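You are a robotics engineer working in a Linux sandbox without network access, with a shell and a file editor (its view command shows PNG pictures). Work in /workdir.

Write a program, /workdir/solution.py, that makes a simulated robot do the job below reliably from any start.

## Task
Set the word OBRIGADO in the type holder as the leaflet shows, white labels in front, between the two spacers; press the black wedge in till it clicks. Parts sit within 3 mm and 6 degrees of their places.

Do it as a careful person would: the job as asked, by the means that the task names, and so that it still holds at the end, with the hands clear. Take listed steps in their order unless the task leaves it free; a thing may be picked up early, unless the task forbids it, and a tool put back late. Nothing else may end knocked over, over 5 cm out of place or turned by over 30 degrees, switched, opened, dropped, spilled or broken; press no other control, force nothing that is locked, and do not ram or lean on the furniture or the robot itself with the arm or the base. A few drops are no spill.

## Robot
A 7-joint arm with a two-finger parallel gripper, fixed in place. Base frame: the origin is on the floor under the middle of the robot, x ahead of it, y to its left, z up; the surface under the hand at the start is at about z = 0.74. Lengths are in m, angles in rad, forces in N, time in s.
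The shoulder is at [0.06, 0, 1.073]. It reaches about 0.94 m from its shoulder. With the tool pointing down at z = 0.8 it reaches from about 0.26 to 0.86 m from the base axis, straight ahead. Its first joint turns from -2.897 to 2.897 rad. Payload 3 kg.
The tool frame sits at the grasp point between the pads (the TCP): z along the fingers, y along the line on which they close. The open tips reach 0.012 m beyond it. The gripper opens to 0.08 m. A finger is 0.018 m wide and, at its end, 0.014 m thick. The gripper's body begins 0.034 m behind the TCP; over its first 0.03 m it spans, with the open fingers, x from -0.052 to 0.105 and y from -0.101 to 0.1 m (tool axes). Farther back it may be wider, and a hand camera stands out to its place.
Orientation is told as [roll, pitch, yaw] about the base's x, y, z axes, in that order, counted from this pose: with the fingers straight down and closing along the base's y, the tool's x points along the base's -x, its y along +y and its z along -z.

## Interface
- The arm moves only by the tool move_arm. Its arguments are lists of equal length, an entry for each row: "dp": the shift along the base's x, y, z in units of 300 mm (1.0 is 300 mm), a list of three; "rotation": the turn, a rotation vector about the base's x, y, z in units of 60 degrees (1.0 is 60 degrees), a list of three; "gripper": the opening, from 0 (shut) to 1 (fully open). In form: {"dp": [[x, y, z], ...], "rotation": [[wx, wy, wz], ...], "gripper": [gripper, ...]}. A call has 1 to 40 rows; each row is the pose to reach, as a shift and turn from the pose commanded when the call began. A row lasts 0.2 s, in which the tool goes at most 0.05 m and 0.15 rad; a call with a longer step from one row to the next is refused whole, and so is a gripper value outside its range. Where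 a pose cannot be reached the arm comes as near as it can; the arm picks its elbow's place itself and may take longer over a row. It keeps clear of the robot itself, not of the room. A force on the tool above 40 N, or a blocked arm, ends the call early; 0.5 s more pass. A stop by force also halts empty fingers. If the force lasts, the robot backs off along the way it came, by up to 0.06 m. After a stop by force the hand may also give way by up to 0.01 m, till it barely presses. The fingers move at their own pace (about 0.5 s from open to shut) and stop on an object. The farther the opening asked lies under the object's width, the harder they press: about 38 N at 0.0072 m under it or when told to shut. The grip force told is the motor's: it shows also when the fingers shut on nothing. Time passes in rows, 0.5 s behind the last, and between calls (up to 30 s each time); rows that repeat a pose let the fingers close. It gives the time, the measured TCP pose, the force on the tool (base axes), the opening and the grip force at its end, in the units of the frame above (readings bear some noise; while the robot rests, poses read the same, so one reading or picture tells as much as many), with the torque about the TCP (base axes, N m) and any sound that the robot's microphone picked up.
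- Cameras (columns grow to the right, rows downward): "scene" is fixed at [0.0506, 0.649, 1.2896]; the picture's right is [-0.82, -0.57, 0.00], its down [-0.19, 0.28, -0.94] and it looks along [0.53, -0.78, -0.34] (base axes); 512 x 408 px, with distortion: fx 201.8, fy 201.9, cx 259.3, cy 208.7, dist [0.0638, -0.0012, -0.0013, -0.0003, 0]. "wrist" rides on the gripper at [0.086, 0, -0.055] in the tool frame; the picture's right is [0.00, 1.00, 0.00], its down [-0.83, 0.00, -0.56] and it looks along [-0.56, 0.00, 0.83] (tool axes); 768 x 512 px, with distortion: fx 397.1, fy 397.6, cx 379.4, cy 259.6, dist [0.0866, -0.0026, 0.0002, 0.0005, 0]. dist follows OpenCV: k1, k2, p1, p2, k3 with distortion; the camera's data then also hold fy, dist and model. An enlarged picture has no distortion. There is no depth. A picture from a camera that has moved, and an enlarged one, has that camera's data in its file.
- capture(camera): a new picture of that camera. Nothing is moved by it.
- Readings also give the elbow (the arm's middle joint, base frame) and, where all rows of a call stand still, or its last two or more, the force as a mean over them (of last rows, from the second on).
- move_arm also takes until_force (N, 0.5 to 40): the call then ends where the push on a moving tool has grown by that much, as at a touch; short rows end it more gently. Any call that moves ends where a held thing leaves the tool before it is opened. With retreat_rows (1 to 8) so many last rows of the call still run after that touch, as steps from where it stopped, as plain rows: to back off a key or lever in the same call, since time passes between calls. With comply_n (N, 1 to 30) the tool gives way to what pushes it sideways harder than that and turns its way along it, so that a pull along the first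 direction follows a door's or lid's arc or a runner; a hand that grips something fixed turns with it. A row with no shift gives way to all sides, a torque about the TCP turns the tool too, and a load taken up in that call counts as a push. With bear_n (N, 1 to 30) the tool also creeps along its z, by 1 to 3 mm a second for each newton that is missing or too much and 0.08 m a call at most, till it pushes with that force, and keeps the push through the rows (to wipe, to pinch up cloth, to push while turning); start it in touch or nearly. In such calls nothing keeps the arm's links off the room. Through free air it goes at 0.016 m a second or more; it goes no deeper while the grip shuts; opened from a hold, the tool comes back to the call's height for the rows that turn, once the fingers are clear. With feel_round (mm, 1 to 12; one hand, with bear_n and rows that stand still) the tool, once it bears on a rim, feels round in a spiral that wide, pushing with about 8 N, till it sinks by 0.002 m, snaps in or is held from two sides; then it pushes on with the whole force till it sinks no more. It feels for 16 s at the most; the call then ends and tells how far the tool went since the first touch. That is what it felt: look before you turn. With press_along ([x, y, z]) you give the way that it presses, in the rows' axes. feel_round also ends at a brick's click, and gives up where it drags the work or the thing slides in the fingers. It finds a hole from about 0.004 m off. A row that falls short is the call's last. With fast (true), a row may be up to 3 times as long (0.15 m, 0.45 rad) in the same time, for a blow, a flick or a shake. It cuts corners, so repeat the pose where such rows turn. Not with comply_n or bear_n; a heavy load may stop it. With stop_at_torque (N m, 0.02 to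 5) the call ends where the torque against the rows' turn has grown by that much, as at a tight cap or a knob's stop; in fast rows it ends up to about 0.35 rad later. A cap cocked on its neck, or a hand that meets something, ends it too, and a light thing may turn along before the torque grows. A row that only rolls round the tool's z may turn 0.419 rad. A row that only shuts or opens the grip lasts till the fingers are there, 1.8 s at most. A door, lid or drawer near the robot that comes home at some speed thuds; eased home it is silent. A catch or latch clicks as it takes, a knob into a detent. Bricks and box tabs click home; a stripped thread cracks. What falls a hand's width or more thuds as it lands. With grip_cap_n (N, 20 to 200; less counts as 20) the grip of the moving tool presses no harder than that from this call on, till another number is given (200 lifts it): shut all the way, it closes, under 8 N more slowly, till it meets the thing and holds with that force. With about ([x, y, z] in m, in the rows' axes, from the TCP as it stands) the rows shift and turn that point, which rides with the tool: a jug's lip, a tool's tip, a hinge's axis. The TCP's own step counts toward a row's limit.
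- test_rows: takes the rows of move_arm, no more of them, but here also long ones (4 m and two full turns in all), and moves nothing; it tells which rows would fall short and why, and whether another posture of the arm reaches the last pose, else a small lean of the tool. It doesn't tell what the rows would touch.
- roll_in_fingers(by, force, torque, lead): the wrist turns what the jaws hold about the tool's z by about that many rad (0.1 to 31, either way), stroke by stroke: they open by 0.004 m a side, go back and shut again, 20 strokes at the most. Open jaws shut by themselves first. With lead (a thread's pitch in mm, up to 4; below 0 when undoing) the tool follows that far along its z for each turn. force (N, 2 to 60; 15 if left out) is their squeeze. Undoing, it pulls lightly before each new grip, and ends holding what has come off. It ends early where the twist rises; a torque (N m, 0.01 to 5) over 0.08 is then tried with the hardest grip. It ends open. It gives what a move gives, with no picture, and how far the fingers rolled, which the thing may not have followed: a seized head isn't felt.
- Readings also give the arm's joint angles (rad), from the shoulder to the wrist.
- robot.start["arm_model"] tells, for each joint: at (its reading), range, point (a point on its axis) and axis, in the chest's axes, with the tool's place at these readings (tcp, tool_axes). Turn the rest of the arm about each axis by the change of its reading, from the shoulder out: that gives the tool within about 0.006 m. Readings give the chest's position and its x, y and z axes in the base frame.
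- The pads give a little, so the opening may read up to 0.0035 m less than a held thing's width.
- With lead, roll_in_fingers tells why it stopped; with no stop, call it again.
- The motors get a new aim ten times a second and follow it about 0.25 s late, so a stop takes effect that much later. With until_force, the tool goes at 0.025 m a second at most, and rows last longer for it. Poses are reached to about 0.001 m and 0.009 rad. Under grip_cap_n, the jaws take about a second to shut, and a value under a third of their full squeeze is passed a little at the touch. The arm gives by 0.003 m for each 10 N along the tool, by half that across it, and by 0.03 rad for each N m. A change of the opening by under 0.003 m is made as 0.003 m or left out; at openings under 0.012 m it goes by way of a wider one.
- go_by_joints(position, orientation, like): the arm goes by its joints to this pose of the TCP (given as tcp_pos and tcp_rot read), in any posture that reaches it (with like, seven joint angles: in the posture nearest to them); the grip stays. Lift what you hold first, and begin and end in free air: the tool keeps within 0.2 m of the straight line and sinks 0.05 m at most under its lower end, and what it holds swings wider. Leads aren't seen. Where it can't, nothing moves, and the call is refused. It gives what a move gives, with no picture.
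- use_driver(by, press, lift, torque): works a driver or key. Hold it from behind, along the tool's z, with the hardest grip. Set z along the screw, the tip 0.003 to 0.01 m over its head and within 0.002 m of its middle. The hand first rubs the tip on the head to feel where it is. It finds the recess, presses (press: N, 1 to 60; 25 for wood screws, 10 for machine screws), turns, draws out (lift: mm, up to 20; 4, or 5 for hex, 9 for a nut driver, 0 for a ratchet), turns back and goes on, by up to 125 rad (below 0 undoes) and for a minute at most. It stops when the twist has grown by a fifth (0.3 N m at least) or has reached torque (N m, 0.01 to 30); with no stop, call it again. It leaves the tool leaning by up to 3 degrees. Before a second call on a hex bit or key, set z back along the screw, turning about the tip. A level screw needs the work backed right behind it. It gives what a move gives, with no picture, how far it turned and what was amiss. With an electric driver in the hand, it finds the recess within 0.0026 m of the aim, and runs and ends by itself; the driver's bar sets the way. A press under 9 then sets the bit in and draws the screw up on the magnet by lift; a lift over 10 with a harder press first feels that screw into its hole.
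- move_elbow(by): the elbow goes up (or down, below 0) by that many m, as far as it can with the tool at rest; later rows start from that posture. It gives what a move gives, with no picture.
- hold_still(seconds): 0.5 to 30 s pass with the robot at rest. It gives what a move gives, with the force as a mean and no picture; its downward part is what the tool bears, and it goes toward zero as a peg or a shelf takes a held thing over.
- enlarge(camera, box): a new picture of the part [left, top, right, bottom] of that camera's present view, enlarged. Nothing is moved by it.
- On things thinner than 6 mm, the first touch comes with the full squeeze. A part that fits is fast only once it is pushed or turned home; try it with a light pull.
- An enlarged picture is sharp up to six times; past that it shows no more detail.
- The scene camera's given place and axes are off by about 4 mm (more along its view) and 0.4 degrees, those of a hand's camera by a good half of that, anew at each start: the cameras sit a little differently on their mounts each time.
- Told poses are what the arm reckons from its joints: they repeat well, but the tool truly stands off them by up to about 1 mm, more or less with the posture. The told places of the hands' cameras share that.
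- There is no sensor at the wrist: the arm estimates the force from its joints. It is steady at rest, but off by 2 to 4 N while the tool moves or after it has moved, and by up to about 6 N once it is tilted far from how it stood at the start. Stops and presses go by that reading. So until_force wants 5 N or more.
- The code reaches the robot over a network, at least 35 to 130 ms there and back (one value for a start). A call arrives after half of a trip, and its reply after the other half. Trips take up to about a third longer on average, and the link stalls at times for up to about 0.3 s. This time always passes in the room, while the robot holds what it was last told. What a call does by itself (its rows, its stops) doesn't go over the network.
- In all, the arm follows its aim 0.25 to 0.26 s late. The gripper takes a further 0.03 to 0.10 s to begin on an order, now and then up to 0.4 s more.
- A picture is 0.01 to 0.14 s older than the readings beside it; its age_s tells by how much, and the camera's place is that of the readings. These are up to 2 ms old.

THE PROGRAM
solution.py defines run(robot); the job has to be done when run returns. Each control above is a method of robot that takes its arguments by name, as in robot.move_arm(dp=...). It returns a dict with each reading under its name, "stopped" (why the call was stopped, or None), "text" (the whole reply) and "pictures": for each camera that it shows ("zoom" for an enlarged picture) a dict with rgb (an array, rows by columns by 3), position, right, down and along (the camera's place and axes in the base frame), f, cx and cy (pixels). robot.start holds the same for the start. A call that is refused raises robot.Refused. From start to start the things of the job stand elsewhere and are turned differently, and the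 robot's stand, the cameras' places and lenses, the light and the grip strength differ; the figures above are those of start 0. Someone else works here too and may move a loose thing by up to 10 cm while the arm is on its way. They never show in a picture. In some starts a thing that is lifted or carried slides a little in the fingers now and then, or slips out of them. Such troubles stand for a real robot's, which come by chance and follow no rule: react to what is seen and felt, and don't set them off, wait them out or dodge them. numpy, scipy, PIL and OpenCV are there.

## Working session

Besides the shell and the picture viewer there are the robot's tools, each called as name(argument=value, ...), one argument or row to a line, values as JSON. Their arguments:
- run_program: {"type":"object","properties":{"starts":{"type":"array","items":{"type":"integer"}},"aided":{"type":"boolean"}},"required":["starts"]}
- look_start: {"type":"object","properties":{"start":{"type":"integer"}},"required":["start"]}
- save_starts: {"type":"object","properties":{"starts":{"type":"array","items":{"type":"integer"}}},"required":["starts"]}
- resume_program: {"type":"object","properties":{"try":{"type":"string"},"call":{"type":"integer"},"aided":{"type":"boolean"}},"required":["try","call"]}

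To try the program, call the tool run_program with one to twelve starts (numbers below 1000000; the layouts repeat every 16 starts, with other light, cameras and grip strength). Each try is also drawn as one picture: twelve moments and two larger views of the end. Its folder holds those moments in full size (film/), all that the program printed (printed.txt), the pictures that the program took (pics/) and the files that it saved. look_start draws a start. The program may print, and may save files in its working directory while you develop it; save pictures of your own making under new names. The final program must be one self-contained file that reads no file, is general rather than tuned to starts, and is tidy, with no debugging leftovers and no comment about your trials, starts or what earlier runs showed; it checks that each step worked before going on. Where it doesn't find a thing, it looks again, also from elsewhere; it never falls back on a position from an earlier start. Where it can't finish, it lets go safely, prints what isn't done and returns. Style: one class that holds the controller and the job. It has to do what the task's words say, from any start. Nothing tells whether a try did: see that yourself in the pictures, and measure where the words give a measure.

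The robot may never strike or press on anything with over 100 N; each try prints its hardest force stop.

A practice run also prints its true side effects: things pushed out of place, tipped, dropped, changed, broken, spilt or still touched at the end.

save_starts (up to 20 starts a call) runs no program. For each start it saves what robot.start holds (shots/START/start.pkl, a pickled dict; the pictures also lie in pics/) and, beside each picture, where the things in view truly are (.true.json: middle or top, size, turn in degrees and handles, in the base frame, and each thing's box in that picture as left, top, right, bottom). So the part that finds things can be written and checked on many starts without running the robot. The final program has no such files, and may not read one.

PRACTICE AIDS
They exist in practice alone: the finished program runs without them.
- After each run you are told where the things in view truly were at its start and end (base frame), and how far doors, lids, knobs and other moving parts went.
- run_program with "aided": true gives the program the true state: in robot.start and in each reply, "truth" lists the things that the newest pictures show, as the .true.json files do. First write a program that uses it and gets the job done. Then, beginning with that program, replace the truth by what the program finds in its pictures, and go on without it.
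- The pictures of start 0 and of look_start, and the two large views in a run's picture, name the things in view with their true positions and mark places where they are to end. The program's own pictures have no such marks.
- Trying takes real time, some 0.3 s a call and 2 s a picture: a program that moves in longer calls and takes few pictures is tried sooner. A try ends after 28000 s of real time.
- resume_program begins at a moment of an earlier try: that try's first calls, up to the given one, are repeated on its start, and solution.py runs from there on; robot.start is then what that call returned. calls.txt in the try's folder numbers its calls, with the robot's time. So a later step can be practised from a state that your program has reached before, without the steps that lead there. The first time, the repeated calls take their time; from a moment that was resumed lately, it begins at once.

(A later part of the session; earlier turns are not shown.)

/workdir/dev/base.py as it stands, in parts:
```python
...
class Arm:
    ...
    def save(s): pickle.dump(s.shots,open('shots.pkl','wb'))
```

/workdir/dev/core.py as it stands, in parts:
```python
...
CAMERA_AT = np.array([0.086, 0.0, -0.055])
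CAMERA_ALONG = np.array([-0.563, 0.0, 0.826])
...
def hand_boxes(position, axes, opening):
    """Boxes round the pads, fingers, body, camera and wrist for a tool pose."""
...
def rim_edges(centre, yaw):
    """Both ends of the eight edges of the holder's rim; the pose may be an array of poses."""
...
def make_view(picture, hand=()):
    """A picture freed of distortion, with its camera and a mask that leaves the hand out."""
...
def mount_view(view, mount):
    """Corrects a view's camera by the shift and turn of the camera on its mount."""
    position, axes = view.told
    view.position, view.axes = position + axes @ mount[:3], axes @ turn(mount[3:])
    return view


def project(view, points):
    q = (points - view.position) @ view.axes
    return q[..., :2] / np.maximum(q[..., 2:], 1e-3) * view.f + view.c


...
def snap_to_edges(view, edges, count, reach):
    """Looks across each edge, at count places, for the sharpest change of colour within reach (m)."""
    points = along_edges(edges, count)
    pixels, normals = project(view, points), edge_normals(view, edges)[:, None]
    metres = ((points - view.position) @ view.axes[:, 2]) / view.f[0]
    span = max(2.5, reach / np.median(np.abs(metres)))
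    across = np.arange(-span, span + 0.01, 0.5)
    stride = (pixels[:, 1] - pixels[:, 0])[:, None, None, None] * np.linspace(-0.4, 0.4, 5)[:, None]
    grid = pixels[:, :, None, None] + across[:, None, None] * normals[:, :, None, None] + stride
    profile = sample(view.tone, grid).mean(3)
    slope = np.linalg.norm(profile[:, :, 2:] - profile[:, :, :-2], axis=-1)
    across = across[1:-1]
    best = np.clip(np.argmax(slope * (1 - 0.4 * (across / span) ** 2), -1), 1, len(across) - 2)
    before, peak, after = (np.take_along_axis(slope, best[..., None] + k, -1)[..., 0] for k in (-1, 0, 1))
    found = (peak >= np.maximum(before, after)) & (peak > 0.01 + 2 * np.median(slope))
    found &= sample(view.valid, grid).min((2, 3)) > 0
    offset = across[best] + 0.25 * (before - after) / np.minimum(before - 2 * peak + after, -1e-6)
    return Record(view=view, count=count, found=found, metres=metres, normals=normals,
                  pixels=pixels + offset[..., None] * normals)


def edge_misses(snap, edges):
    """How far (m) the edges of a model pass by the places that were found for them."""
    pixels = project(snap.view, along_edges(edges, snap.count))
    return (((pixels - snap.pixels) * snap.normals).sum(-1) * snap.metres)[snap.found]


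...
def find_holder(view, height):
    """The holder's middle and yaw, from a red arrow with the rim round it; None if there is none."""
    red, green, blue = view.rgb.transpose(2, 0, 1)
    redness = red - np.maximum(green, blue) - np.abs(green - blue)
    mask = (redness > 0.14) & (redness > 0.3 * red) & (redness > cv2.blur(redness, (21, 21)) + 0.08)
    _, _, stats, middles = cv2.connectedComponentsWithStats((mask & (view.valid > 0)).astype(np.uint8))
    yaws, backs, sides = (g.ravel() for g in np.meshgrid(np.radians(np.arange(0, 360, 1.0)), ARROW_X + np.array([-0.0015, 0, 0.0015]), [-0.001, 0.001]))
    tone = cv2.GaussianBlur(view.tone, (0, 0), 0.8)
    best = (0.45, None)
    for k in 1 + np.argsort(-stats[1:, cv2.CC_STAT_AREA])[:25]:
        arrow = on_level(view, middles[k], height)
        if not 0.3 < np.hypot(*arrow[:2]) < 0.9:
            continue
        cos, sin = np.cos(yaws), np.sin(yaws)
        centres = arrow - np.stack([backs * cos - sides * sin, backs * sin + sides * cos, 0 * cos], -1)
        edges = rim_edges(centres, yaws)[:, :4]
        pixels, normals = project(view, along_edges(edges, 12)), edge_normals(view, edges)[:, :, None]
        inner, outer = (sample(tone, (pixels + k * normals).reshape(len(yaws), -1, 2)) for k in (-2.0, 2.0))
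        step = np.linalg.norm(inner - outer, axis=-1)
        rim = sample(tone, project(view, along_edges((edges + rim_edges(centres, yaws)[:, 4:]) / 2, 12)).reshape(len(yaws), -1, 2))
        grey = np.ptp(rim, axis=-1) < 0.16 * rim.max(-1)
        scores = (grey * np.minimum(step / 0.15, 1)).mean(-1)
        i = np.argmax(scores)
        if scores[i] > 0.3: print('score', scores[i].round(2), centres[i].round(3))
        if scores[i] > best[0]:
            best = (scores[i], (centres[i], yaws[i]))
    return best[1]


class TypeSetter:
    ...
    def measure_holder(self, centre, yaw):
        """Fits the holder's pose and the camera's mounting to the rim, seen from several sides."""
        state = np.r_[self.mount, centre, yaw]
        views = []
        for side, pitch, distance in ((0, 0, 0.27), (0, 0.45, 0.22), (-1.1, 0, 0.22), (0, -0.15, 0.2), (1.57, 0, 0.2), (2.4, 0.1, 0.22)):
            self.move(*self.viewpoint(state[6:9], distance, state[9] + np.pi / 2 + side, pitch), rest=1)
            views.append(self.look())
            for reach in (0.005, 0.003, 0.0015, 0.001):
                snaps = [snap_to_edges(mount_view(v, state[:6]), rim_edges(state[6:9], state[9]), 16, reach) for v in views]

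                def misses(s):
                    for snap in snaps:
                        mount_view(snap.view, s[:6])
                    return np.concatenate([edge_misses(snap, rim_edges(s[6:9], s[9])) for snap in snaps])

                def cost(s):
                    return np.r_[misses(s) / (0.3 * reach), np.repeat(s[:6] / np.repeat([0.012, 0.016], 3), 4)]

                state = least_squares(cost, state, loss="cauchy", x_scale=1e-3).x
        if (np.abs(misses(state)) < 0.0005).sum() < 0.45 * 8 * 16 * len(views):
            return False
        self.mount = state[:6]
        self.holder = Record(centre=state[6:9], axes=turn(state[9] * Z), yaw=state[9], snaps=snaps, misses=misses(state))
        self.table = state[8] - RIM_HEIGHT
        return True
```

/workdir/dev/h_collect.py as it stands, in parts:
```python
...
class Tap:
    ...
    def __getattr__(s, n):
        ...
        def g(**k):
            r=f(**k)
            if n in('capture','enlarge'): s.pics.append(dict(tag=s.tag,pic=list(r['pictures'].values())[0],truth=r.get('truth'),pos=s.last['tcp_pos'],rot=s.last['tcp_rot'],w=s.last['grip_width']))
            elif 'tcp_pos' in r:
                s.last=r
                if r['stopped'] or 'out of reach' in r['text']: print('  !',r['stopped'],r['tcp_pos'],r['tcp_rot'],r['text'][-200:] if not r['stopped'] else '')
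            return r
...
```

run_program(
  starts=[2,3,4,5,6,7,8],
  aided=true,
)

```text
start 2: the program ran to its end; ended at 78 s after 52 calls; force stops 0; side effects: none; picture: runs/014_start2/film.png
truly, at the start (base frame, m): type spacer middle [0.551, 0.156, 0.749], turned -75.0 degrees; letter o type middle [0.815, -0.052, 0.76], turned -79.0 degrees; letter b type middle [0.789, 0.284, 0.76], turned -73.0 degrees; letter r type middle [0.76, -0.063, 0.76], turned -79.0 degrees; letter i type middle [0.75, 0.22, 0.76], turned -73.0 degrees; letter g type middle [0.736, 0.267, 0.76], turned -73.0 degrees; letter a type middle [0.775, 0.331, 0.76], turned -73.0 degrees; letter d type middle [0.804, 0.237, 0.76], turned -73.0 degrees; letter o type middle [0.825, -0.1, 0.76], turned -79.0 degrees; type spacer middle [0.533, 0.243, 0.749], turned 68.0 degrees; type wedge middle [0.582, 0.101, 0.748], turned 59.0 degrees; letter e type middle [0.721, 0.314, 0.76], turned -73.0 degrees; light type rack middle [0.762, 0.275, 0.745], turned -73.0 degrees; clear lock plate middle [0.643, 0.515, 0.748], turned -90.0 degrees
truly, at the end (base frame, m): type spacer middle [0.551, 0.156, 0.749], turned -75.0 degrees; letter o type middle [0.815, -0.052, 0.76], turned -79.0 degrees; letter b type middle [0.789, 0.284, 0.76], turned -73.0 degrees; letter r type middle [0.76, -0.063, 0.76], turned -79.0 degrees; letter i type middle [0.75, 0.22, 0.76], turned -73.0 degrees; letter g type middle [0.736, 0.267, 0.76], turned -73.0 degrees; letter a type middle [0.775, 0.331, 0.76], turned -73.0 degrees; letter d type middle [0.804, 0.237, 0.76], turned -73.0 degrees; letter o type middle [0.825, -0.1, 0.76], turned -79.0 degrees; type spacer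 middle [0.533, 0.243, 0.749], turned 68.0 degrees; type wedge middle [0.582, 0.101, 0.748], turned 59.0 degrees; light type rack middle [0.762, 0.275, 0.745], turned -73.0 degrees; letter e type middle [0.721, 0.314, 0.76], turned -73.0 degrees; spindle knob middle [0.819, 0.473, 0.782], turned -90.0 degrees; type leaflet middle [0.977, 0.109, 0.873], turned -88.0 degrees; spacer sleeve middle [0.759, 0.475, 0.76], turned -90.0 degrees
score 0.89 [0.645 0.1   0.772]
score 0.5 [0.854 0.143 0.772]
score 0.36 [ 0.855 -0.028  0.772]
score 0.43 [0.847 0.141 0.772]
mount [-0.0026 -0.0011  0.0028  0.0024  0.0059 -0.0047] holder [0.6419 0.0988 0.7713] 270.57 n 537 499 0.00017 pics 7
  ! None [0.7644, 0.2157, 0.9573] [-0.002, 0.298, 0.012]  0.018 m and 0.0 rad)
joints allow a turn about the tool's z of: [1.745, -4.014]
chest position: [-0.0001, 0.0003, 1.0729]
chest axes: [[1.0, 0.0001, 0.0], [-0.0001, 1.0, -0.0001], [0.0, 0.0001, 1.0]]

start 3: the program ran to its end; ended at 80 s after 52 calls; force stops 0; side effects: none; picture: runs/014_start3/film.png
truly, at the start (base frame, m): type spacer middle [0.433, 0.189, 0.749], turned -73.0 degrees; letter o type middle [0.756, -0.118, 0.76], turned -67.0 degrees; letter b type middle [0.725, 0.181, 0.76], turned -91.0 degrees; letter r type middle [0.705, -0.14, 0.76], turned -67.0 degrees; letter i type middle [0.668, 0.133, 0.76], turned -91.0 degrees; letter g type middle [0.669, 0.182, 0.76], turned -91.0 degrees; letter a type middle [0.726, 0.229, 0.76], turned -91.0 degrees; letter d type middle [0.724, 0.132, 0.76], turned -91.0 degrees; letter o type middle [0.776, -0.163, 0.76], turned -67.0 degrees; type spacer middle [0.549, 0.184, 0.749], turned 168.0 degrees; type wedge middle [0.678, -0.006,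 0.748], turned 82.0 degrees; letter e type middle [0.67, 0.231, 0.76], turned -91.0 degrees; light type rack middle [0.697, 0.181, 0.745], turned -91.0 degrees; letter p type middle [0.686, -0.095, 0.76], turned -67.0 degrees; letter l type middle [0.737, -0.073, 0.76], turned -67.0 degrees
truly, at the end (base frame, m): type spacer middle [0.433, 0.189, 0.749], turned -73.0 degrees; letter o type middle [0.756, -0.118, 0.76], turned -67.0 degrees; letter b type middle [0.725, 0.181, 0.76], turned -91.0 degrees; letter r type middle [0.705, -0.14, 0.76], turned -67.0 degrees; letter i type middle [0.668, 0.133, 0.76], turned -91.0 degrees; letter g type middle [0.669, 0.182, 0.76], turned -91.0 degrees; letter a type middle [0.726, 0.229, 0.76], turned -91.0 degrees; letter d type middle [0.724, 0.132, 0.76], turned -91.0 degrees; letter o type middle [0.776, -0.163, 0.76], turned -67.0 degrees; type spacer middle [0.549, 0.184, 0.749], turned 168.0 degrees; type wedge middle [0.678, -0.006, 0.748], turned 82.0 degrees; letter u type middle [0.724, -0.185, 0.76], turned -67.0 degrees; dark type rack middle [0.731, -0.129, 0.745], turned -67.0 degrees; letter l type middle [0.737, -0.073, 0.76], turned -67.0 degrees; letter p type middle [0.686, -0.095, 0.76], turned -67.0 degrees; type leaflet middle [0.932, 0.033, 0.873], turned -90.0 degrees
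score 0.92 [0.593 0.055 0.772]
mount [ 0.0001 -0.0006 -0.0041  0.     -0.0013  0.0073] holder [0.5933 0.0518 0.7721] 269.7 n 482 443 0.00021 pics 7

start 4: the program crashed; ended at 155 s after 85 calls; force stops 0; side effects: none; picture: runs/014_start4/film.png
truly, at the start (base frame, m): type spacer middle [0.561, 0.208, 0.749], turned -124.0 degrees; letter o type middle [0.766, -0.189, 0.76], turned -79.0 degrees; letter b type middle [0.804, 0.186, 0.76], turned -82.0 degrees; letter r type middle [0.711, -0.2, 0.76], turned -79.0 degrees; letter i type middle [0.756, 0.13, 0.76], turned -82.0 degrees; letter g type middle [0.749, 0.178, 0.76], turned -82.0 degrees; letter a type middle [0.798, 0.234, 0.76], turned -82.0 degrees; letter d type middle [0.811, 0.137, 0.76], turned -82.0 degrees; letter o type middle [0.776, -0.237, 0.76], turned -79.0 degrees; type spacer middle [0.562, 0.129, 0.749], turned -109.0 degrees; type wedge middle [0.541, -0.069, 0.748], turned -109.0 degrees; clear lock plate middle [0.643, 0.415, 0.748], turned -90.0 degrees
truly, at the end (base frame, m): type spacer middle [0.561, 0.208, 0.749], turned -124.0 degrees; letter o type middle [0.766, -0.189, 0.76], turned -79.0 degrees; letter b type middle [0.804, 0.186, 0.76], turned -82.0 degrees; letter r type middle [0.711, -0.2, 0.76], turned -79.0 degrees; letter i type middle [0.756, 0.13, 0.76], turned -82.0 degrees; letter g type middle [0.749, 0.178, 0.76], turned -82.0 degrees; letter a type middle [0.798, 0.234, 0.76], turned -82.0 degrees; letter o type middle [0.776, -0.237, 0.76], turned -79.0 degrees; type spacer middle [0.562, 0.129, 0.749], turned -109.0 degrees; type wedge middle [0.541, -0.069, 0.748], turned -109.0 degrees
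score 0.37 [0.836 0.038 0.772]
score 0.9 [ 0.64  -0.004  0.772]
score 0.38 [0.844 0.111 0.772]
score 0.33 [0.837 0.133 0.772]
score 0.48 [0.866 0.104 0.772]
score 0.43 [0.862 0.113 0.772]
score 0.64 [ 0.971 -0.032  0.772]
score 0.39 [0.828 0.027 0.772]
score 0.45 [0.857 0.11  0.772]
score 0.33 [ 0.83  -0.147  0.772]
score 0.88 [ 0.637 -0.005  0.772]
score 0.31 [0.854 0.061 0.772]
score 0.4 [0.886 0.162 0.772]
score 0.48 [0.86  0.095 0.772]
score 0.36 [0.828 0.125 0.772]
score 0.38 [0.83  0.124 0.772]
score 0.34 [0.598 0.128 0.772]
score 0.31 [0.712 0.102 0.772]
score 0.49 [0.851 0.091 0.772]
score 0.33 [0.861 0.083 0.772]
score 0.61 [ 0.638 -0.002  0.772]
score 0.33 [ 0.677 -0.126  0.772]
score 0.48 [0.993 0.019 0.772]
score 0.82 [ 0.638 -0.005  0.772]
score 0.34 [ 0.672 -0.124  0.772]
score 0.47 [ 0.63  -0.03   0.772]
score 0.37 [ 0.621 -0.038  0.772]
score 0.35 [ 0.617 -0.076  0.772]
score 0.59 [ 0.63  -0.016  0.772]
  ! None [-0.1934, 0.4329, 1.0301] [0.0, 0.002, 1.988]  short by 0.025 m and 0.052 rad)
joints allow a turn about the tool's z of: [0.0, -3.84]
chest position: [-0.0002, 0.0001, 1.073]
chest axes: [[1.0, 0.0001, 0.0], [-0.0001, 1.0, 0.0], [0.0, 0.0, 1.0]]
  ! None [-0.1931, 0.4322, 1.03] [0.0, 0.0, 1.988] t's body; short by 0.008 m and 0.0 rad)
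joints allow a turn about the tool's z of: [0.0, -3.84]
chest position: [-0.0002, 0.0001, 1.073]
chest axes: [[1.0, 0.0, 0.0], [0.0, 1.0, 0.0], [0.0, 0.0, 1.0]]
Traceback (most recent call last):
  File "solution.py", line 361, in run
    t.search_holder()
    ~~~~~~~~~~~~~~~^^
  File "solution.py", line 316, in search_holder
    raise GiveUp("the type holder was not found")
<run_path>.GiveUp: the type holder was not found

start 5: the program ran to its end; ended at 77 s after 52 calls; force stops 0; side effects: none; picture: runs/014_start5/film.png
truly, at the start (base frame, m): type spacer middle [0.473, 0.235, 0.749], turned -89.0 degrees; letter o type middle [0.752, -0.117, 0.76], turned -70.0 degrees; letter b type middle [0.747, 0.184, 0.76], turned -82.0 degrees; letter r type middle [0.699, -0.136, 0.76], turned -70.0 degrees; letter i type middle [0.699, 0.128, 0.76], turned -82.0 degrees; letter g type middle [0.692, 0.176, 0.76], turned -82.0 degrees; letter a type middle [0.74, 0.233, 0.76], turned -82.0 degrees; letter d type middle [0.754, 0.136, 0.76], turned -82.0 degrees; letter o type middle [0.769, -0.163, 0.76], turned -70.0 degrees; type spacer middle [0.498, 0.118, 0.749], turned 98.0 degrees; type wedge middle [0.611, -0.171, 0.748], turned 140.0 degrees; letter p type middle [0.682, -0.09, 0.76], turned -70.0 degrees; letter l type middle [0.735, -0.071, 0.76], turned -70.0 degrees; dark type rack middle [0.726, -0.126, 0.745], turned -70.0 degrees; letter e type middle [0.685, 0.225, 0.76], turned -82.0 degrees; letter u type middle [0.716, -0.182, 0.76], turned -70.0 degrees
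truly, at the end (base frame, m): letter o type middle [0.752, -0.117, 0.76], turned -70.0 degrees; letter b type middle [0.747, 0.184, 0.76], turned -82.0 degrees; letter r type middle [0.699, -0.136, 0.76], turned -70.0 degrees; letter i type middle [0.699, 0.128, 0.76], turned -82.0 degrees; letter g type middle [0.692, 0.176, 0.76], turned -82.0 degrees; letter a type middle [0.74, 0.233, 0.76], turned -82.0 degrees; letter d type middle [0.754, 0.136, 0.76], turned -82.0 degrees; letter o type middle [0.769, -0.163, 0.76], turned -70.0 degrees; type spacer middle [0.498, 0.118, 0.749], turned 98.0 degrees; type wedge middle [0.611, -0.171, 0.748], turned 140.0 degrees; light type rack middle [0.72, 0.18, 0.745], turned -82.0 degrees; letter e type middle [0.685, 0.225, 0.76], turned -82.0 degrees; letter l type middle [0.735, -0.071, 0.76], turned -70.0 degrees; letter p type middle [0.682, -0.09, 0.76], turned -70.0 degrees; type leaflet middle [0.925, 0.022, 0.873], turned -92.0 degrees; dark type rack middle [0.726, -0.126, 0.745], turned -70.0 degrees
score 0.85 [0.588 0.053 0.772]
mount [ 0.0009  0.001  -0.0067 -0.0083  0.0002  0.0039] holder [0.5928 0.0504 0.7721] 269.71 n 505 488 0.00018 pics 7

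start 6: the program ran to its end; ended at 81 s after 52 calls; force stops 0; side effects: none; picture: runs/014_start6/film.png
truly, at the start (base frame, m): type spacer middle [0.435, 0.177, 0.749], turned -62.0 degrees; letter o type middle [0.711, -0.027, 0.76], turned -111.0 degrees; letter b type middle [0.761, 0.228, 0.76], turned -77.0 degrees; letter r type middle [0.658, -0.006, 0.76], turned -111.0 degrees; letter i type middle [0.717, 0.167, 0.76], turned -77.0 degrees; letter g type middle [0.706, 0.215, 0.76], turned -77.0 degrees; letter a type middle [0.749, 0.276, 0.76], turned -77.0 degrees; letter d type middle [0.772, 0.18, 0.76], turned -77.0 degrees; letter o type middle [0.693, -0.072, 0.76], turned -111.0 degrees; type spacer middle [0.524, 0.218, 0.749], turned -108.0 degrees; type wedge middle [0.487, 0.143, 0.748], turned -163.0 degrees; letter u type middle [0.641, -0.052, 0.76], turned -111.0 degrees
truly, at the end (base frame, m): type spacer middle [0.435, 0.177, 0.749], turned -62.0 degrees; letter o type middle [0.711, -0.027, 0.76], turned -111.0 degrees; letter b type middle [0.761, 0.228, 0.76], turned -77.0 degrees; letter r type middle [0.658, -0.006, 0.76], turned -111.0 degrees; letter i type middle [0.717, 0.167, 0.76], turned -77.0 degrees; letter g type middle [0.706, 0.215, 0.76], turned -77.0 degrees; letter a type middle [0.749, 0.276, 0.76], turned -77.0 degrees; letter d type middle [0.772, 0.18, 0.76], turned -77.0 degrees; letter o type middle [0.693, -0.072, 0.76], turned -111.0 degrees; type spacer middle [0.524, 0.218, 0.749], turned -108.0 degrees; type wedge middle [0.487, 0.143, 0.748], turned -163.0 degrees; light type rack middle [0.733, 0.221, 0.745], turned -77.0 degrees; letter e type middle [0.695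, 0.263, 0.76], turned -77.0 degrees; dark type rack middle [0.685, -0.016, 0.745], turned -111.0 degrees; type leaflet middle [0.927, 0.1, 0.873], turned -90.0 degrees; letter u type middle [0.641, -0.052, 0.76], turned -111.0 degrees
score 0.94 [0.59  0.099 0.772]
score 0.71 [0.828 0.042 0.772]
score 0.4 [ 0.824 -0.029  0.772]
mount [ 0.0005  0.0009  0.0002 -0.0035  0.001   0.0048] holder [0.5936 0.0991 0.7713] 269.99 n 550 537 0.0001 pics 7

start 7: the program ran to its end; ended at 78 s after 52 calls; force stops 0; side effects: none; picture: runs/014_start7/film.png
truly, at the start (base frame, m): type spacer middle [0.518, 0.263, 0.749], turned -107.0 degrees; letter o type middle [0.822, 0.014, 0.76], turned -84.0 degrees; letter b type middle [0.801, 0.288, 0.76], turned -79.0 degrees; letter r type middle [0.766, 0.008, 0.76], turned -84.0 degrees; letter i type middle [0.755, 0.23, 0.76], turned -79.0 degrees; letter g type middle [0.746, 0.278, 0.76], turned -79.0 degrees; letter a type middle [0.792, 0.337, 0.76], turned -79.0 degrees; letter d type middle [0.81, 0.24, 0.76], turned -79.0 degrees; letter o type middle [0.827, -0.035, 0.76], turned -84.0 degrees; type spacer middle [0.574, 0.279, 0.749], turned 45.0 degrees; type wedge middle [0.56, 0.059, 0.748], turned 58.0 degrees; letter u type middle [0.771, -0.04, 0.76], turned -84.0 degrees
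truly, at the end (base frame, m): type spacer middle [0.518, 0.263, 0.749], turned -107.0 degrees; letter o type middle [0.822, 0.014, 0.76], turned -84.0 degrees; letter b type middle [0.801, 0.288, 0.76], turned -79.0 degrees; letter r type middle [0.766, 0.008, 0.76], turned -84.0 degrees; letter i type middle [0.755, 0.23, 0.76], turned -79.0 degrees; letter g type middle [0.746, 0.278, 0.76], turned -79.0 degrees; letter a type middle [0.792, 0.337, 0.76], turned -79.0 degrees; letter d type middle [0.81, 0.24, 0.76], turned -79.0 degrees; letter o type middle [0.827, -0.035, 0.76], turned -84.0 degrees; type spacer middle [0.574, 0.279, 0.749], turned 45.0 degrees; type wedge middle [0.56, 0.059, 0.748], turned 58.0 degrees; letter e type middle [0.737, 0.326, 0.76], turned -79.0 degrees; light type rack middle [0.774, 0.283, 0.745], turned -79.0 degrees; spindle knob middle [0.819, 0.473, 0.782], turned -90.0 degrees; spacer sleeve middle [0.759, 0.475, 0.76], turned -90.0 degrees; knob board middle [0.793, 0.505, 0.757], turned -90.0 degrees
score 0.94 [0.641 0.099 0.772]
score 0.53 [0.637 0.082 0.772]
mount [ 0.0023  0.0013  0.002   0.0006 -0.0011 -0.0018] holder [0.6418 0.0987 0.7713] 270.15 n 539 535 0.00013 pics 7
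  ! None [0.7637, 0.218, 0.9568] [0.0, 0.3, 0.007] short by 0.041 m and 0.0 rad)
joints allow a turn about the tool's z of: [1.745, -4.014]
chest position: [0.0001, 0.0001, 1.0728]
chest axes: [[1.0, 0.0001, 0.0], [-0.0001, 1.0, 0.0], [0.0, 0.0, 1.0]]

start 8: the program ran to its end; ended at 80 s after 52 calls; force stops 0; side effects: none; picture: runs/014_start8/film.png
truly, at the start (base frame, m): type spacer middle [0.677, 0.122, 0.749], turned -126.0 degrees; letter o type middle [0.733, -0.118, 0.76], turned -55.0 degrees; letter b type middle [0.759, 0.24, 0.76], turned -87.0 degrees; letter r type middle [0.687, -0.15, 0.76], turned -55.0 degrees; letter i type middle [0.705, 0.189, 0.76], turned -87.0 degrees; letter g type middle [0.703, 0.238, 0.76], turned -87.0 degrees; letter a type middle [0.757, 0.289, 0.76], turned -87.0 degrees; letter d type middle [0.761, 0.191, 0.76], turned -87.0 degrees; letter o type middle [0.761, -0.158, 0.76], turned -55.0 degrees; type spacer middle [0.532, 0.262, 0.749], turned -58.0 degrees; type wedge middle [0.564, 0.186, 0.748], turned 48.0 degrees; letter p type middle [0.659, -0.11, 0.76], turned -55.0 degrees; letter l type middle [0.704, -0.078, 0.76], turned -55.0 degrees; dark type rack middle [0.71, -0.134, 0.745], turned -55.0 degrees; letter u type middle [0.715, -0.19, 0.76], turned -55.0 degrees; light type rack middle [0.731, 0.239, 0.745], turned -87.0 degrees
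truly, at the end (base frame, m): type spacer middle [0.677, 0.122, 0.749], turned -126.0 degrees; letter o type middle [0.733, -0.118, 0.76], turned -55.0 degrees; letter b type middle [0.759, 0.24, 0.76], turned -87.0 degrees; letter r type middle [0.687, -0.15, 0.76], turned -55.0 degrees; letter i type middle [0.705, 0.189, 0.76], turned -87.0 degrees; letter g type middle [0.703, 0.238, 0.76], turned -87.0 degrees; letter a type middle [0.757, 0.289, 0.76], turned -87.0 degrees; letter d type middle [0.761, 0.191, 0.76], turned -87.0 degrees; letter o type middle [0.761, -0.158, 0.76], turned -55.0 degrees; type spacer middle [0.532, 0.262, 0.749], turned -58.0 degrees; type wedge middle [0.564, 0.186, 0.748], turned 48.0 degrees; letter e type middle [0.701, 0.287, 0.76], turned -87.0 degrees; light type rack middle [0.731, 0.239, 0.745], turned -87.0 degrees; spindle knob middle [0.769, 0.423, 0.782], turned -90.0 degrees; spacer sleeve middle [0.709, 0.425, 0.76], turned -90.0 degrees; knob board middle [0.743, 0.455, 0.757], turned -90.0 degrees
score 0.34 [ 0.778 -0.082  0.772]
score 0.47 [0.805 0.098 0.772]
score 0.35 [0.799 0.154 0.772]
score 0.87 [0.59  0.051 0.772]
score 0.42 [0.8   0.091 0.772]
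score 0.31 [0.553 0.334 0.772]
score 0.33 [0.582 0.023 0.772]
score 0.34 [0.582 0.028 0.772]
score 0.36 [0.581 0.034 0.772]
score 0.56 [0.82  0.024 0.772]
score 0.46 [0.799 0.094 0.772]
mount [ 0.0006  0.0011 -0.0001 -0.001   0.0008  0.0044] holder [0.5931 0.0513 0.7708] 269.69 n 448 399 0.00017 pics 7
```

```bash
cd /workdir && ls runs/014_start4 runs/014_start4/pics | head -40; python - <<'E'
from PIL import Image
import glob
fs=sorted(glob.glob('runs/014_start4/pics/*wrist.png'))[:9]
print(fs)
W=Image.new('RGB',(768*3//1,512*3//1))
for i,f in enumerate(fs): W.paste(Image.open(f),((i%3)*768,(i//3)*512))
W.resize((1536,1024)).save('view/a.png')
E
```

```text
runs/014_start4:
calls.txt
film
film.png
pics
printed.txt
solution.py

runs/014_start4/pics:
000_scene.json
000_scene.png
000_wrist.json
000_wrist.png
003_wrist.json
003_wrist.png
006_wrist.json
006_wrist.png
008_wrist.json
008_wrist.png
011_wrist.json
011_wrist.png
013_wrist.json
013_wrist.png
016_wrist.json
016_wrist.png
018_wrist.json
018_wrist.png
021_wrist.json
021_wrist.png
023_wrist.json
023_wrist.png
026_wrist.json
026_wrist.png
028_wrist.json
028_wrist.png
031_wrist.json
031_wrist.png
033_wrist.json
033_wrist.png
036_wrist.json
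['runs/014_start4/pics/000_wrist.png', 'runs/014_start4/pics/003_wrist.png', 'runs/014_start4/pics/006_wrist.png', 'runs/014_start4/pics/008_wrist.png', 'runs/014_start4/pics/011_wrist.png', 'runs/014_start4/pics/013_wrist.png', 'runs/014_start4/pics/016_wrist.png', 'runs/014_start4/pics/018_wrist.png', 'runs/014_start4/pics/021_wrist.png']
```

View /workdir/view/a.png

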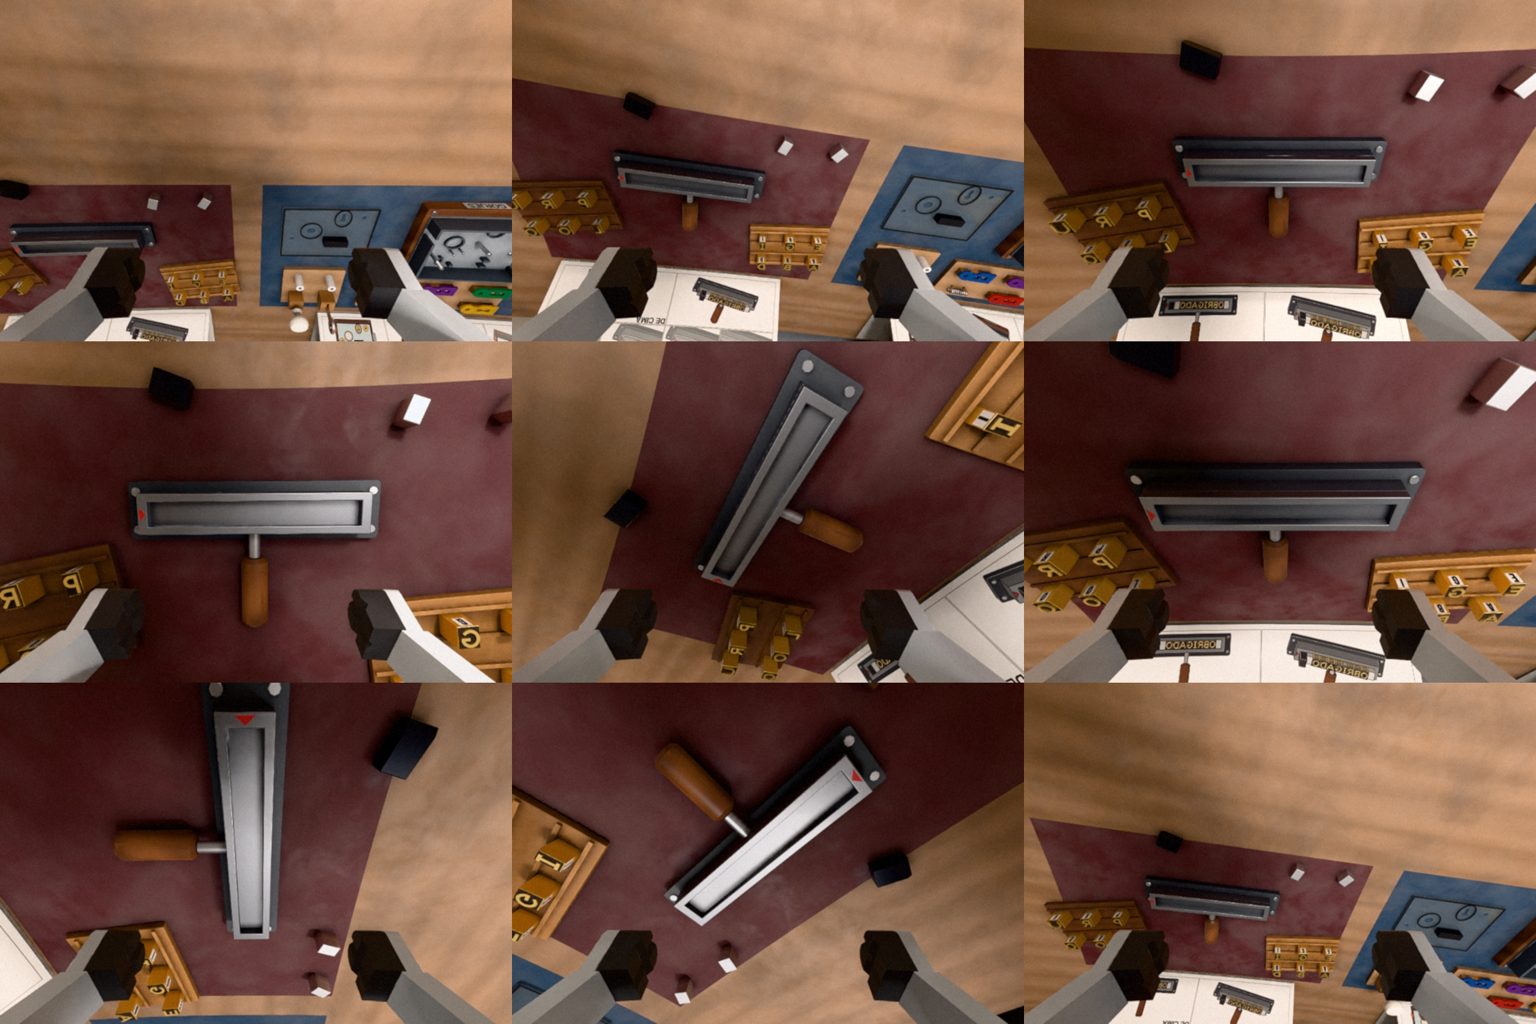

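```bash
cd /workdir && cat runs/014_start4/pics/006_wrist.json; echo; head -12 runs/014_start4/calls.txt | cut -c1-200; cat > dev/off.py <<'E'
import sys, json, pickle, glob, numpy as np, cv2
from PIL import Image
sys.path.insert(0,'/workdir/dev')
import core
from core import *
np.set_printoptions(suppress=True,precision=4,linewidth=170)
def load_pic(f):
    j=json.load(open(f.replace('.png','.json'))); j['rgb']=np.array(Image.open(f).convert('RGB')); return j
def hand_of(pic,w=0.08):
    A=np.array([pic['right'],pic['down'],pic['along']]).T
    C=np.array([Y,np.cross(CAMERA_ALONG,Y),CAMERA_ALONG]).T
    T=Rotation.from_matrix(A@C.T).as_matrix(); p=np.array(pic['position'])-T@CAMERA_AT
    return hand_boxes(p,T,w)[:4]
def img(view): return (view.rgb*255).clip(0,255).astype(np.uint8).copy()
def draw(im,view,edges,col=(0,255,0),s=1):
    for e in project(view,np.asarray(edges)).reshape(-1,2,2):
        cv2.line(im,tuple((((e[0]+.5)*s-.5)*16).astype(int).tolist()),tuple((((e[1]+.5)*s-.5)*16).astype(int).tolist()),col,1,cv2.LINE_AA,4)
def sheet(ims,cols,name='a',size=None):
    h=max(i.shape[0] for i in ims); w=max(i.shape[1] for i in ims)
    W=np.zeros((h*-(-len(ims)//cols),w*cols,3),np.uint8)
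    for k,i in enumerate(ims): W[(k//cols)*h:(k//cols)*h+i.shape[0],(k%cols)*w:(k%cols)*w+i.shape[1]]=i if i.ndim==3 else i[...,None]
    if size and W.shape[1]>size: W=cv2.resize(W,(size,W.shape[0]*size//W.shape[1]),interpolation=cv2.INTER_AREA)
    Image.fromarray(W).save(f'/workdir/view/{name}.png')
E
cat > /tmp/t1.py <<'E'
exec(open('/workdir/dev/off.py').read())
fs=sorted(glob.glob('runs/014_start4/pics/*wrist.png'))[2:8]
P=[load_pic(f) for f in fs]
state=np.r_[np.zeros(6),0.64,-0.004,0.772,np.radians(270)]
views=[]
for p in P:
    views.append(make_view(p,hand_of(p)))
    for reach in (0.005, 0.003, 0.0015, 0.001):
        snaps = [snap_to_edges(mount_view(v, state[:6]), rim_edges(state[6:9], state[9]), 16, reach) for v in views]
        def misses(s):
            for snap in snaps: mount_view(snap.view, s[:6])
            return np.concatenate([edge_misses(snap, rim_edges(s[6:9], s[9])) for snap in snaps])
        def cost(s): return np.r_[misses(s) / (0.3 * reach), np.repeat(s[:6] / np.repeat([0.012, 0.016], 3), 4)]
        state = least_squares(cost, state, loss="cauchy", x_scale=1e-3).x
    m=misses(state); print(state,len(m),(abs(m)<.0005).sum())
ims=[]
for s in snaps:
    im=img(s.view); draw(im,s.view,rim_edges(state[6:9],state[9])); ims.append(im)
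sheet(ims,2)
E
python /tmp/t1.py
```

```text
{"position": [0.4886, -0.0047, 0.9945], "right": [0.0022, 1.0, -0.0057], "down": [0.8272, 0.0014, 0.5619], "along": [0.5618, -0.0058, -0.8272], "f": 397.1, "cx": 379.4, "cy": 259.6, "fy": 397.6, "dist": [0.0866, -0.0026, 0.0002, 0.0005, 0], "model": "radial", "age_s": 0.018}
1 1.2 s move_arm
2 3.6 s move_arm
3 3.8 s capture
4 6.2 s move_arm
5 6.3 s capture
6 8.4 s move_arm
7 8.5 s capture
8 12.2 s move_arm
9 12.3 s capture
10 15.7 s move_arm
11 15.9 s capture
12 19.9 s move_arm
[-0.      0.      0.     -0.003   0.0023  0.0016  0.6421 -0.0038  0.7693  4.7067] 66 54
[-0.      0.0032  0.0007 -0.0009  0.0051 -0.0007  0.6447 -0.003   0.7702  4.71  ] 128 117
[-0.0003 -0.0011  0.0008 -0.0051  0.0103  0.0007  0.6414 -0.0019  0.7695  4.709 ] 176 153
[ 0.0016 -0.0008 -0.0001 -0.0071  0.0036  0.0094  0.6419 -0.0017  0.7702  4.6982] 235 201
[ 0.0028 -0.0008 -0.0002 -0.0079 -0.0003  0.0079  0.6421 -0.0015  0.7704  4.7005] 310 267
[ 0.0029 -0.0008 -0.0003 -0.0082 -0.0007  0.0078  0.6422 -0.0015  0.7705  4.6998] 348 308
```

View /workdir/view/a.png

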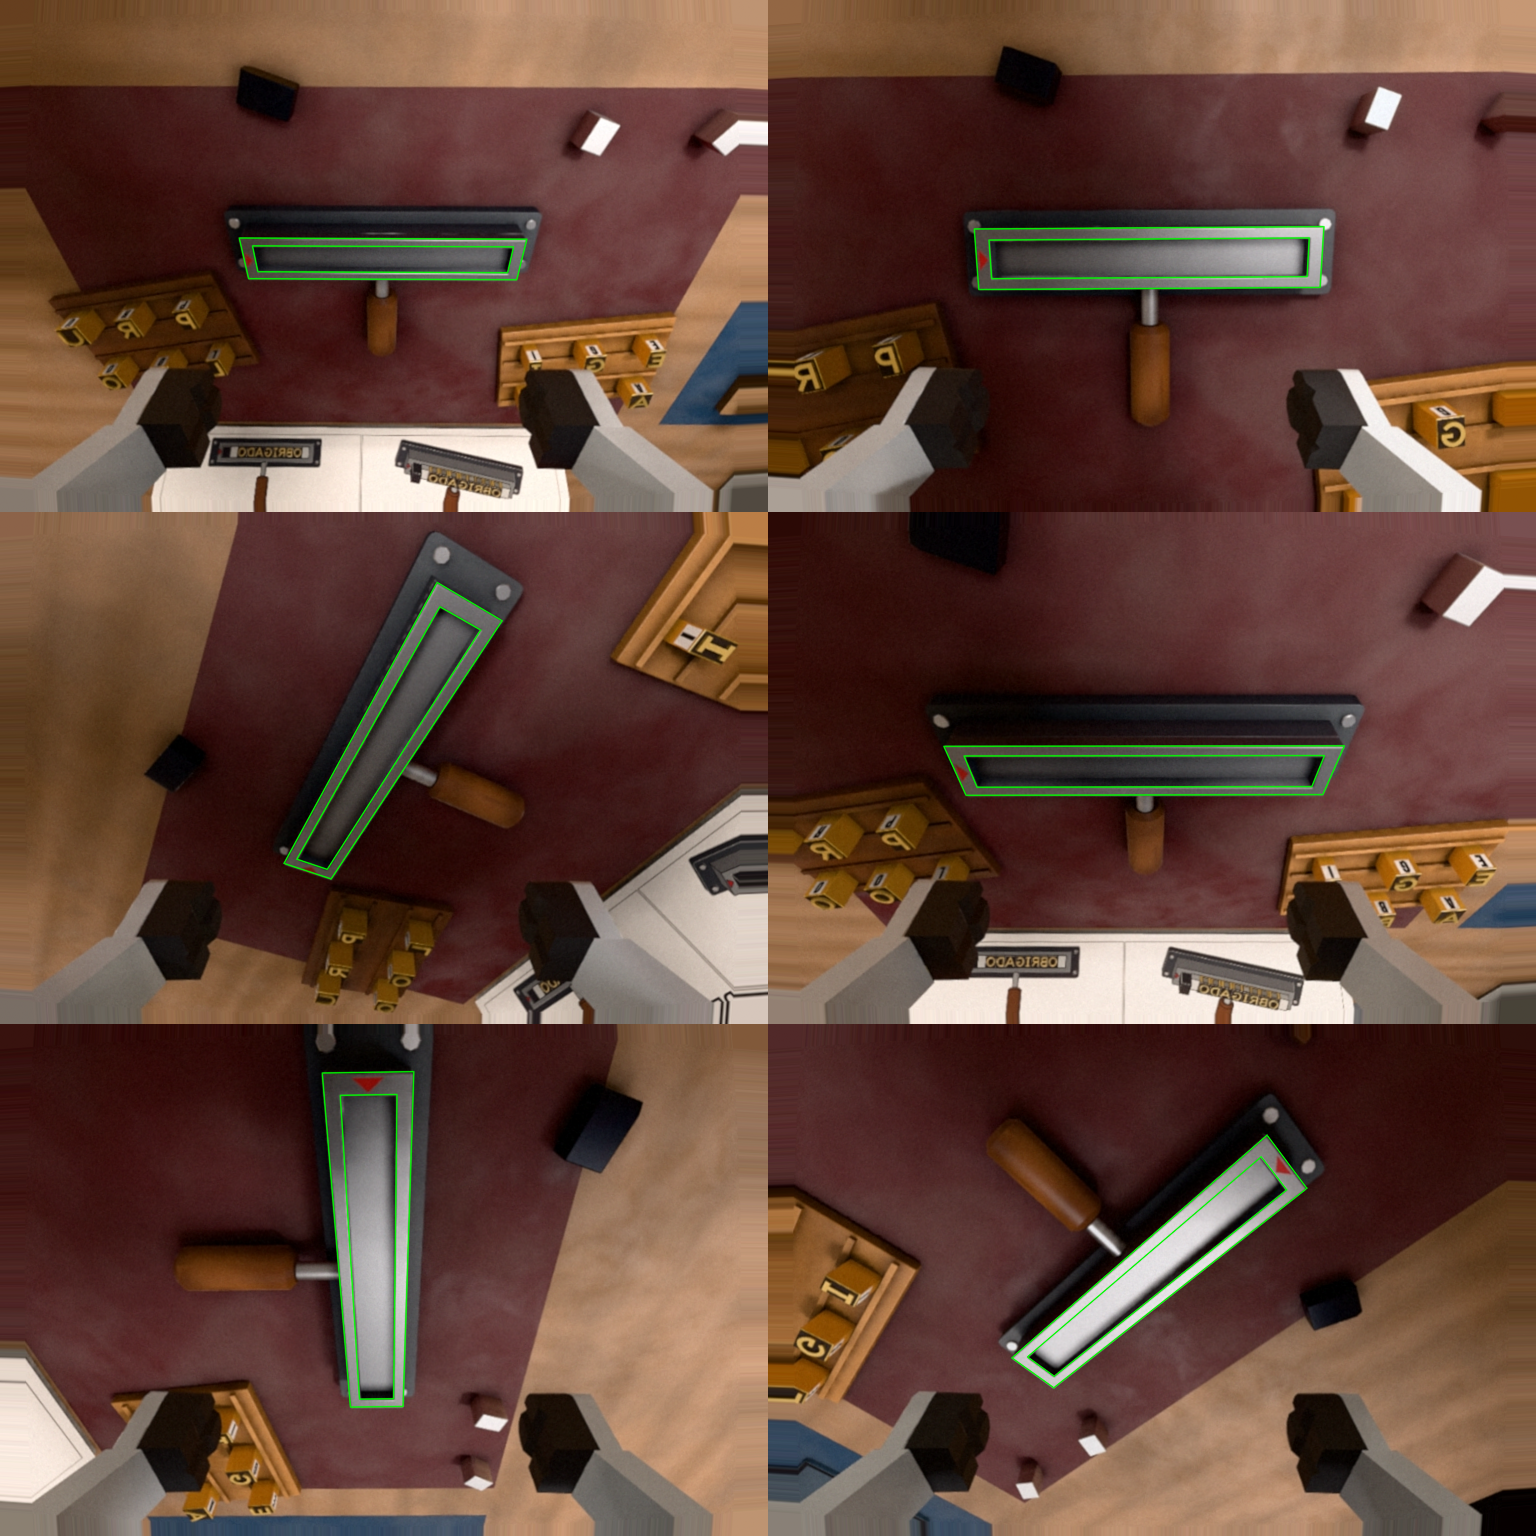

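```bash
cd /workdir && python - <<'E'
s=open('dev/core.py').read()
s=s.replace("        if scores[i] > 0.3: print('score', scores[i].round(2), centres[i].round(3))\n","")
s=s.replace("best = (0.45, None)","best = (0.75, None)")
s=s.replace("(peak > 0.01 + 2 * np.median(slope))","(peak > 0.012 + 2 * np.quantile(slope, 0.2))")
s=s.replace("< 0.45 * 8 * 16 * len(views)","< 0.3 * 8 * 16 * len(views)")
open('dev/core.py','w').write(s)
s=open('dev/h_collect.py').read()
s=s.replace("r['text'][-200:] if not r['stopped'] else ''","[l for l in r['text'].split('\\n') if 'out of reach' in l]")
open('dev/h_collect.py','w').write(s)
E
cat dev/core.py dev/h_collect.py > solution.py
```

```text
(no output)
```

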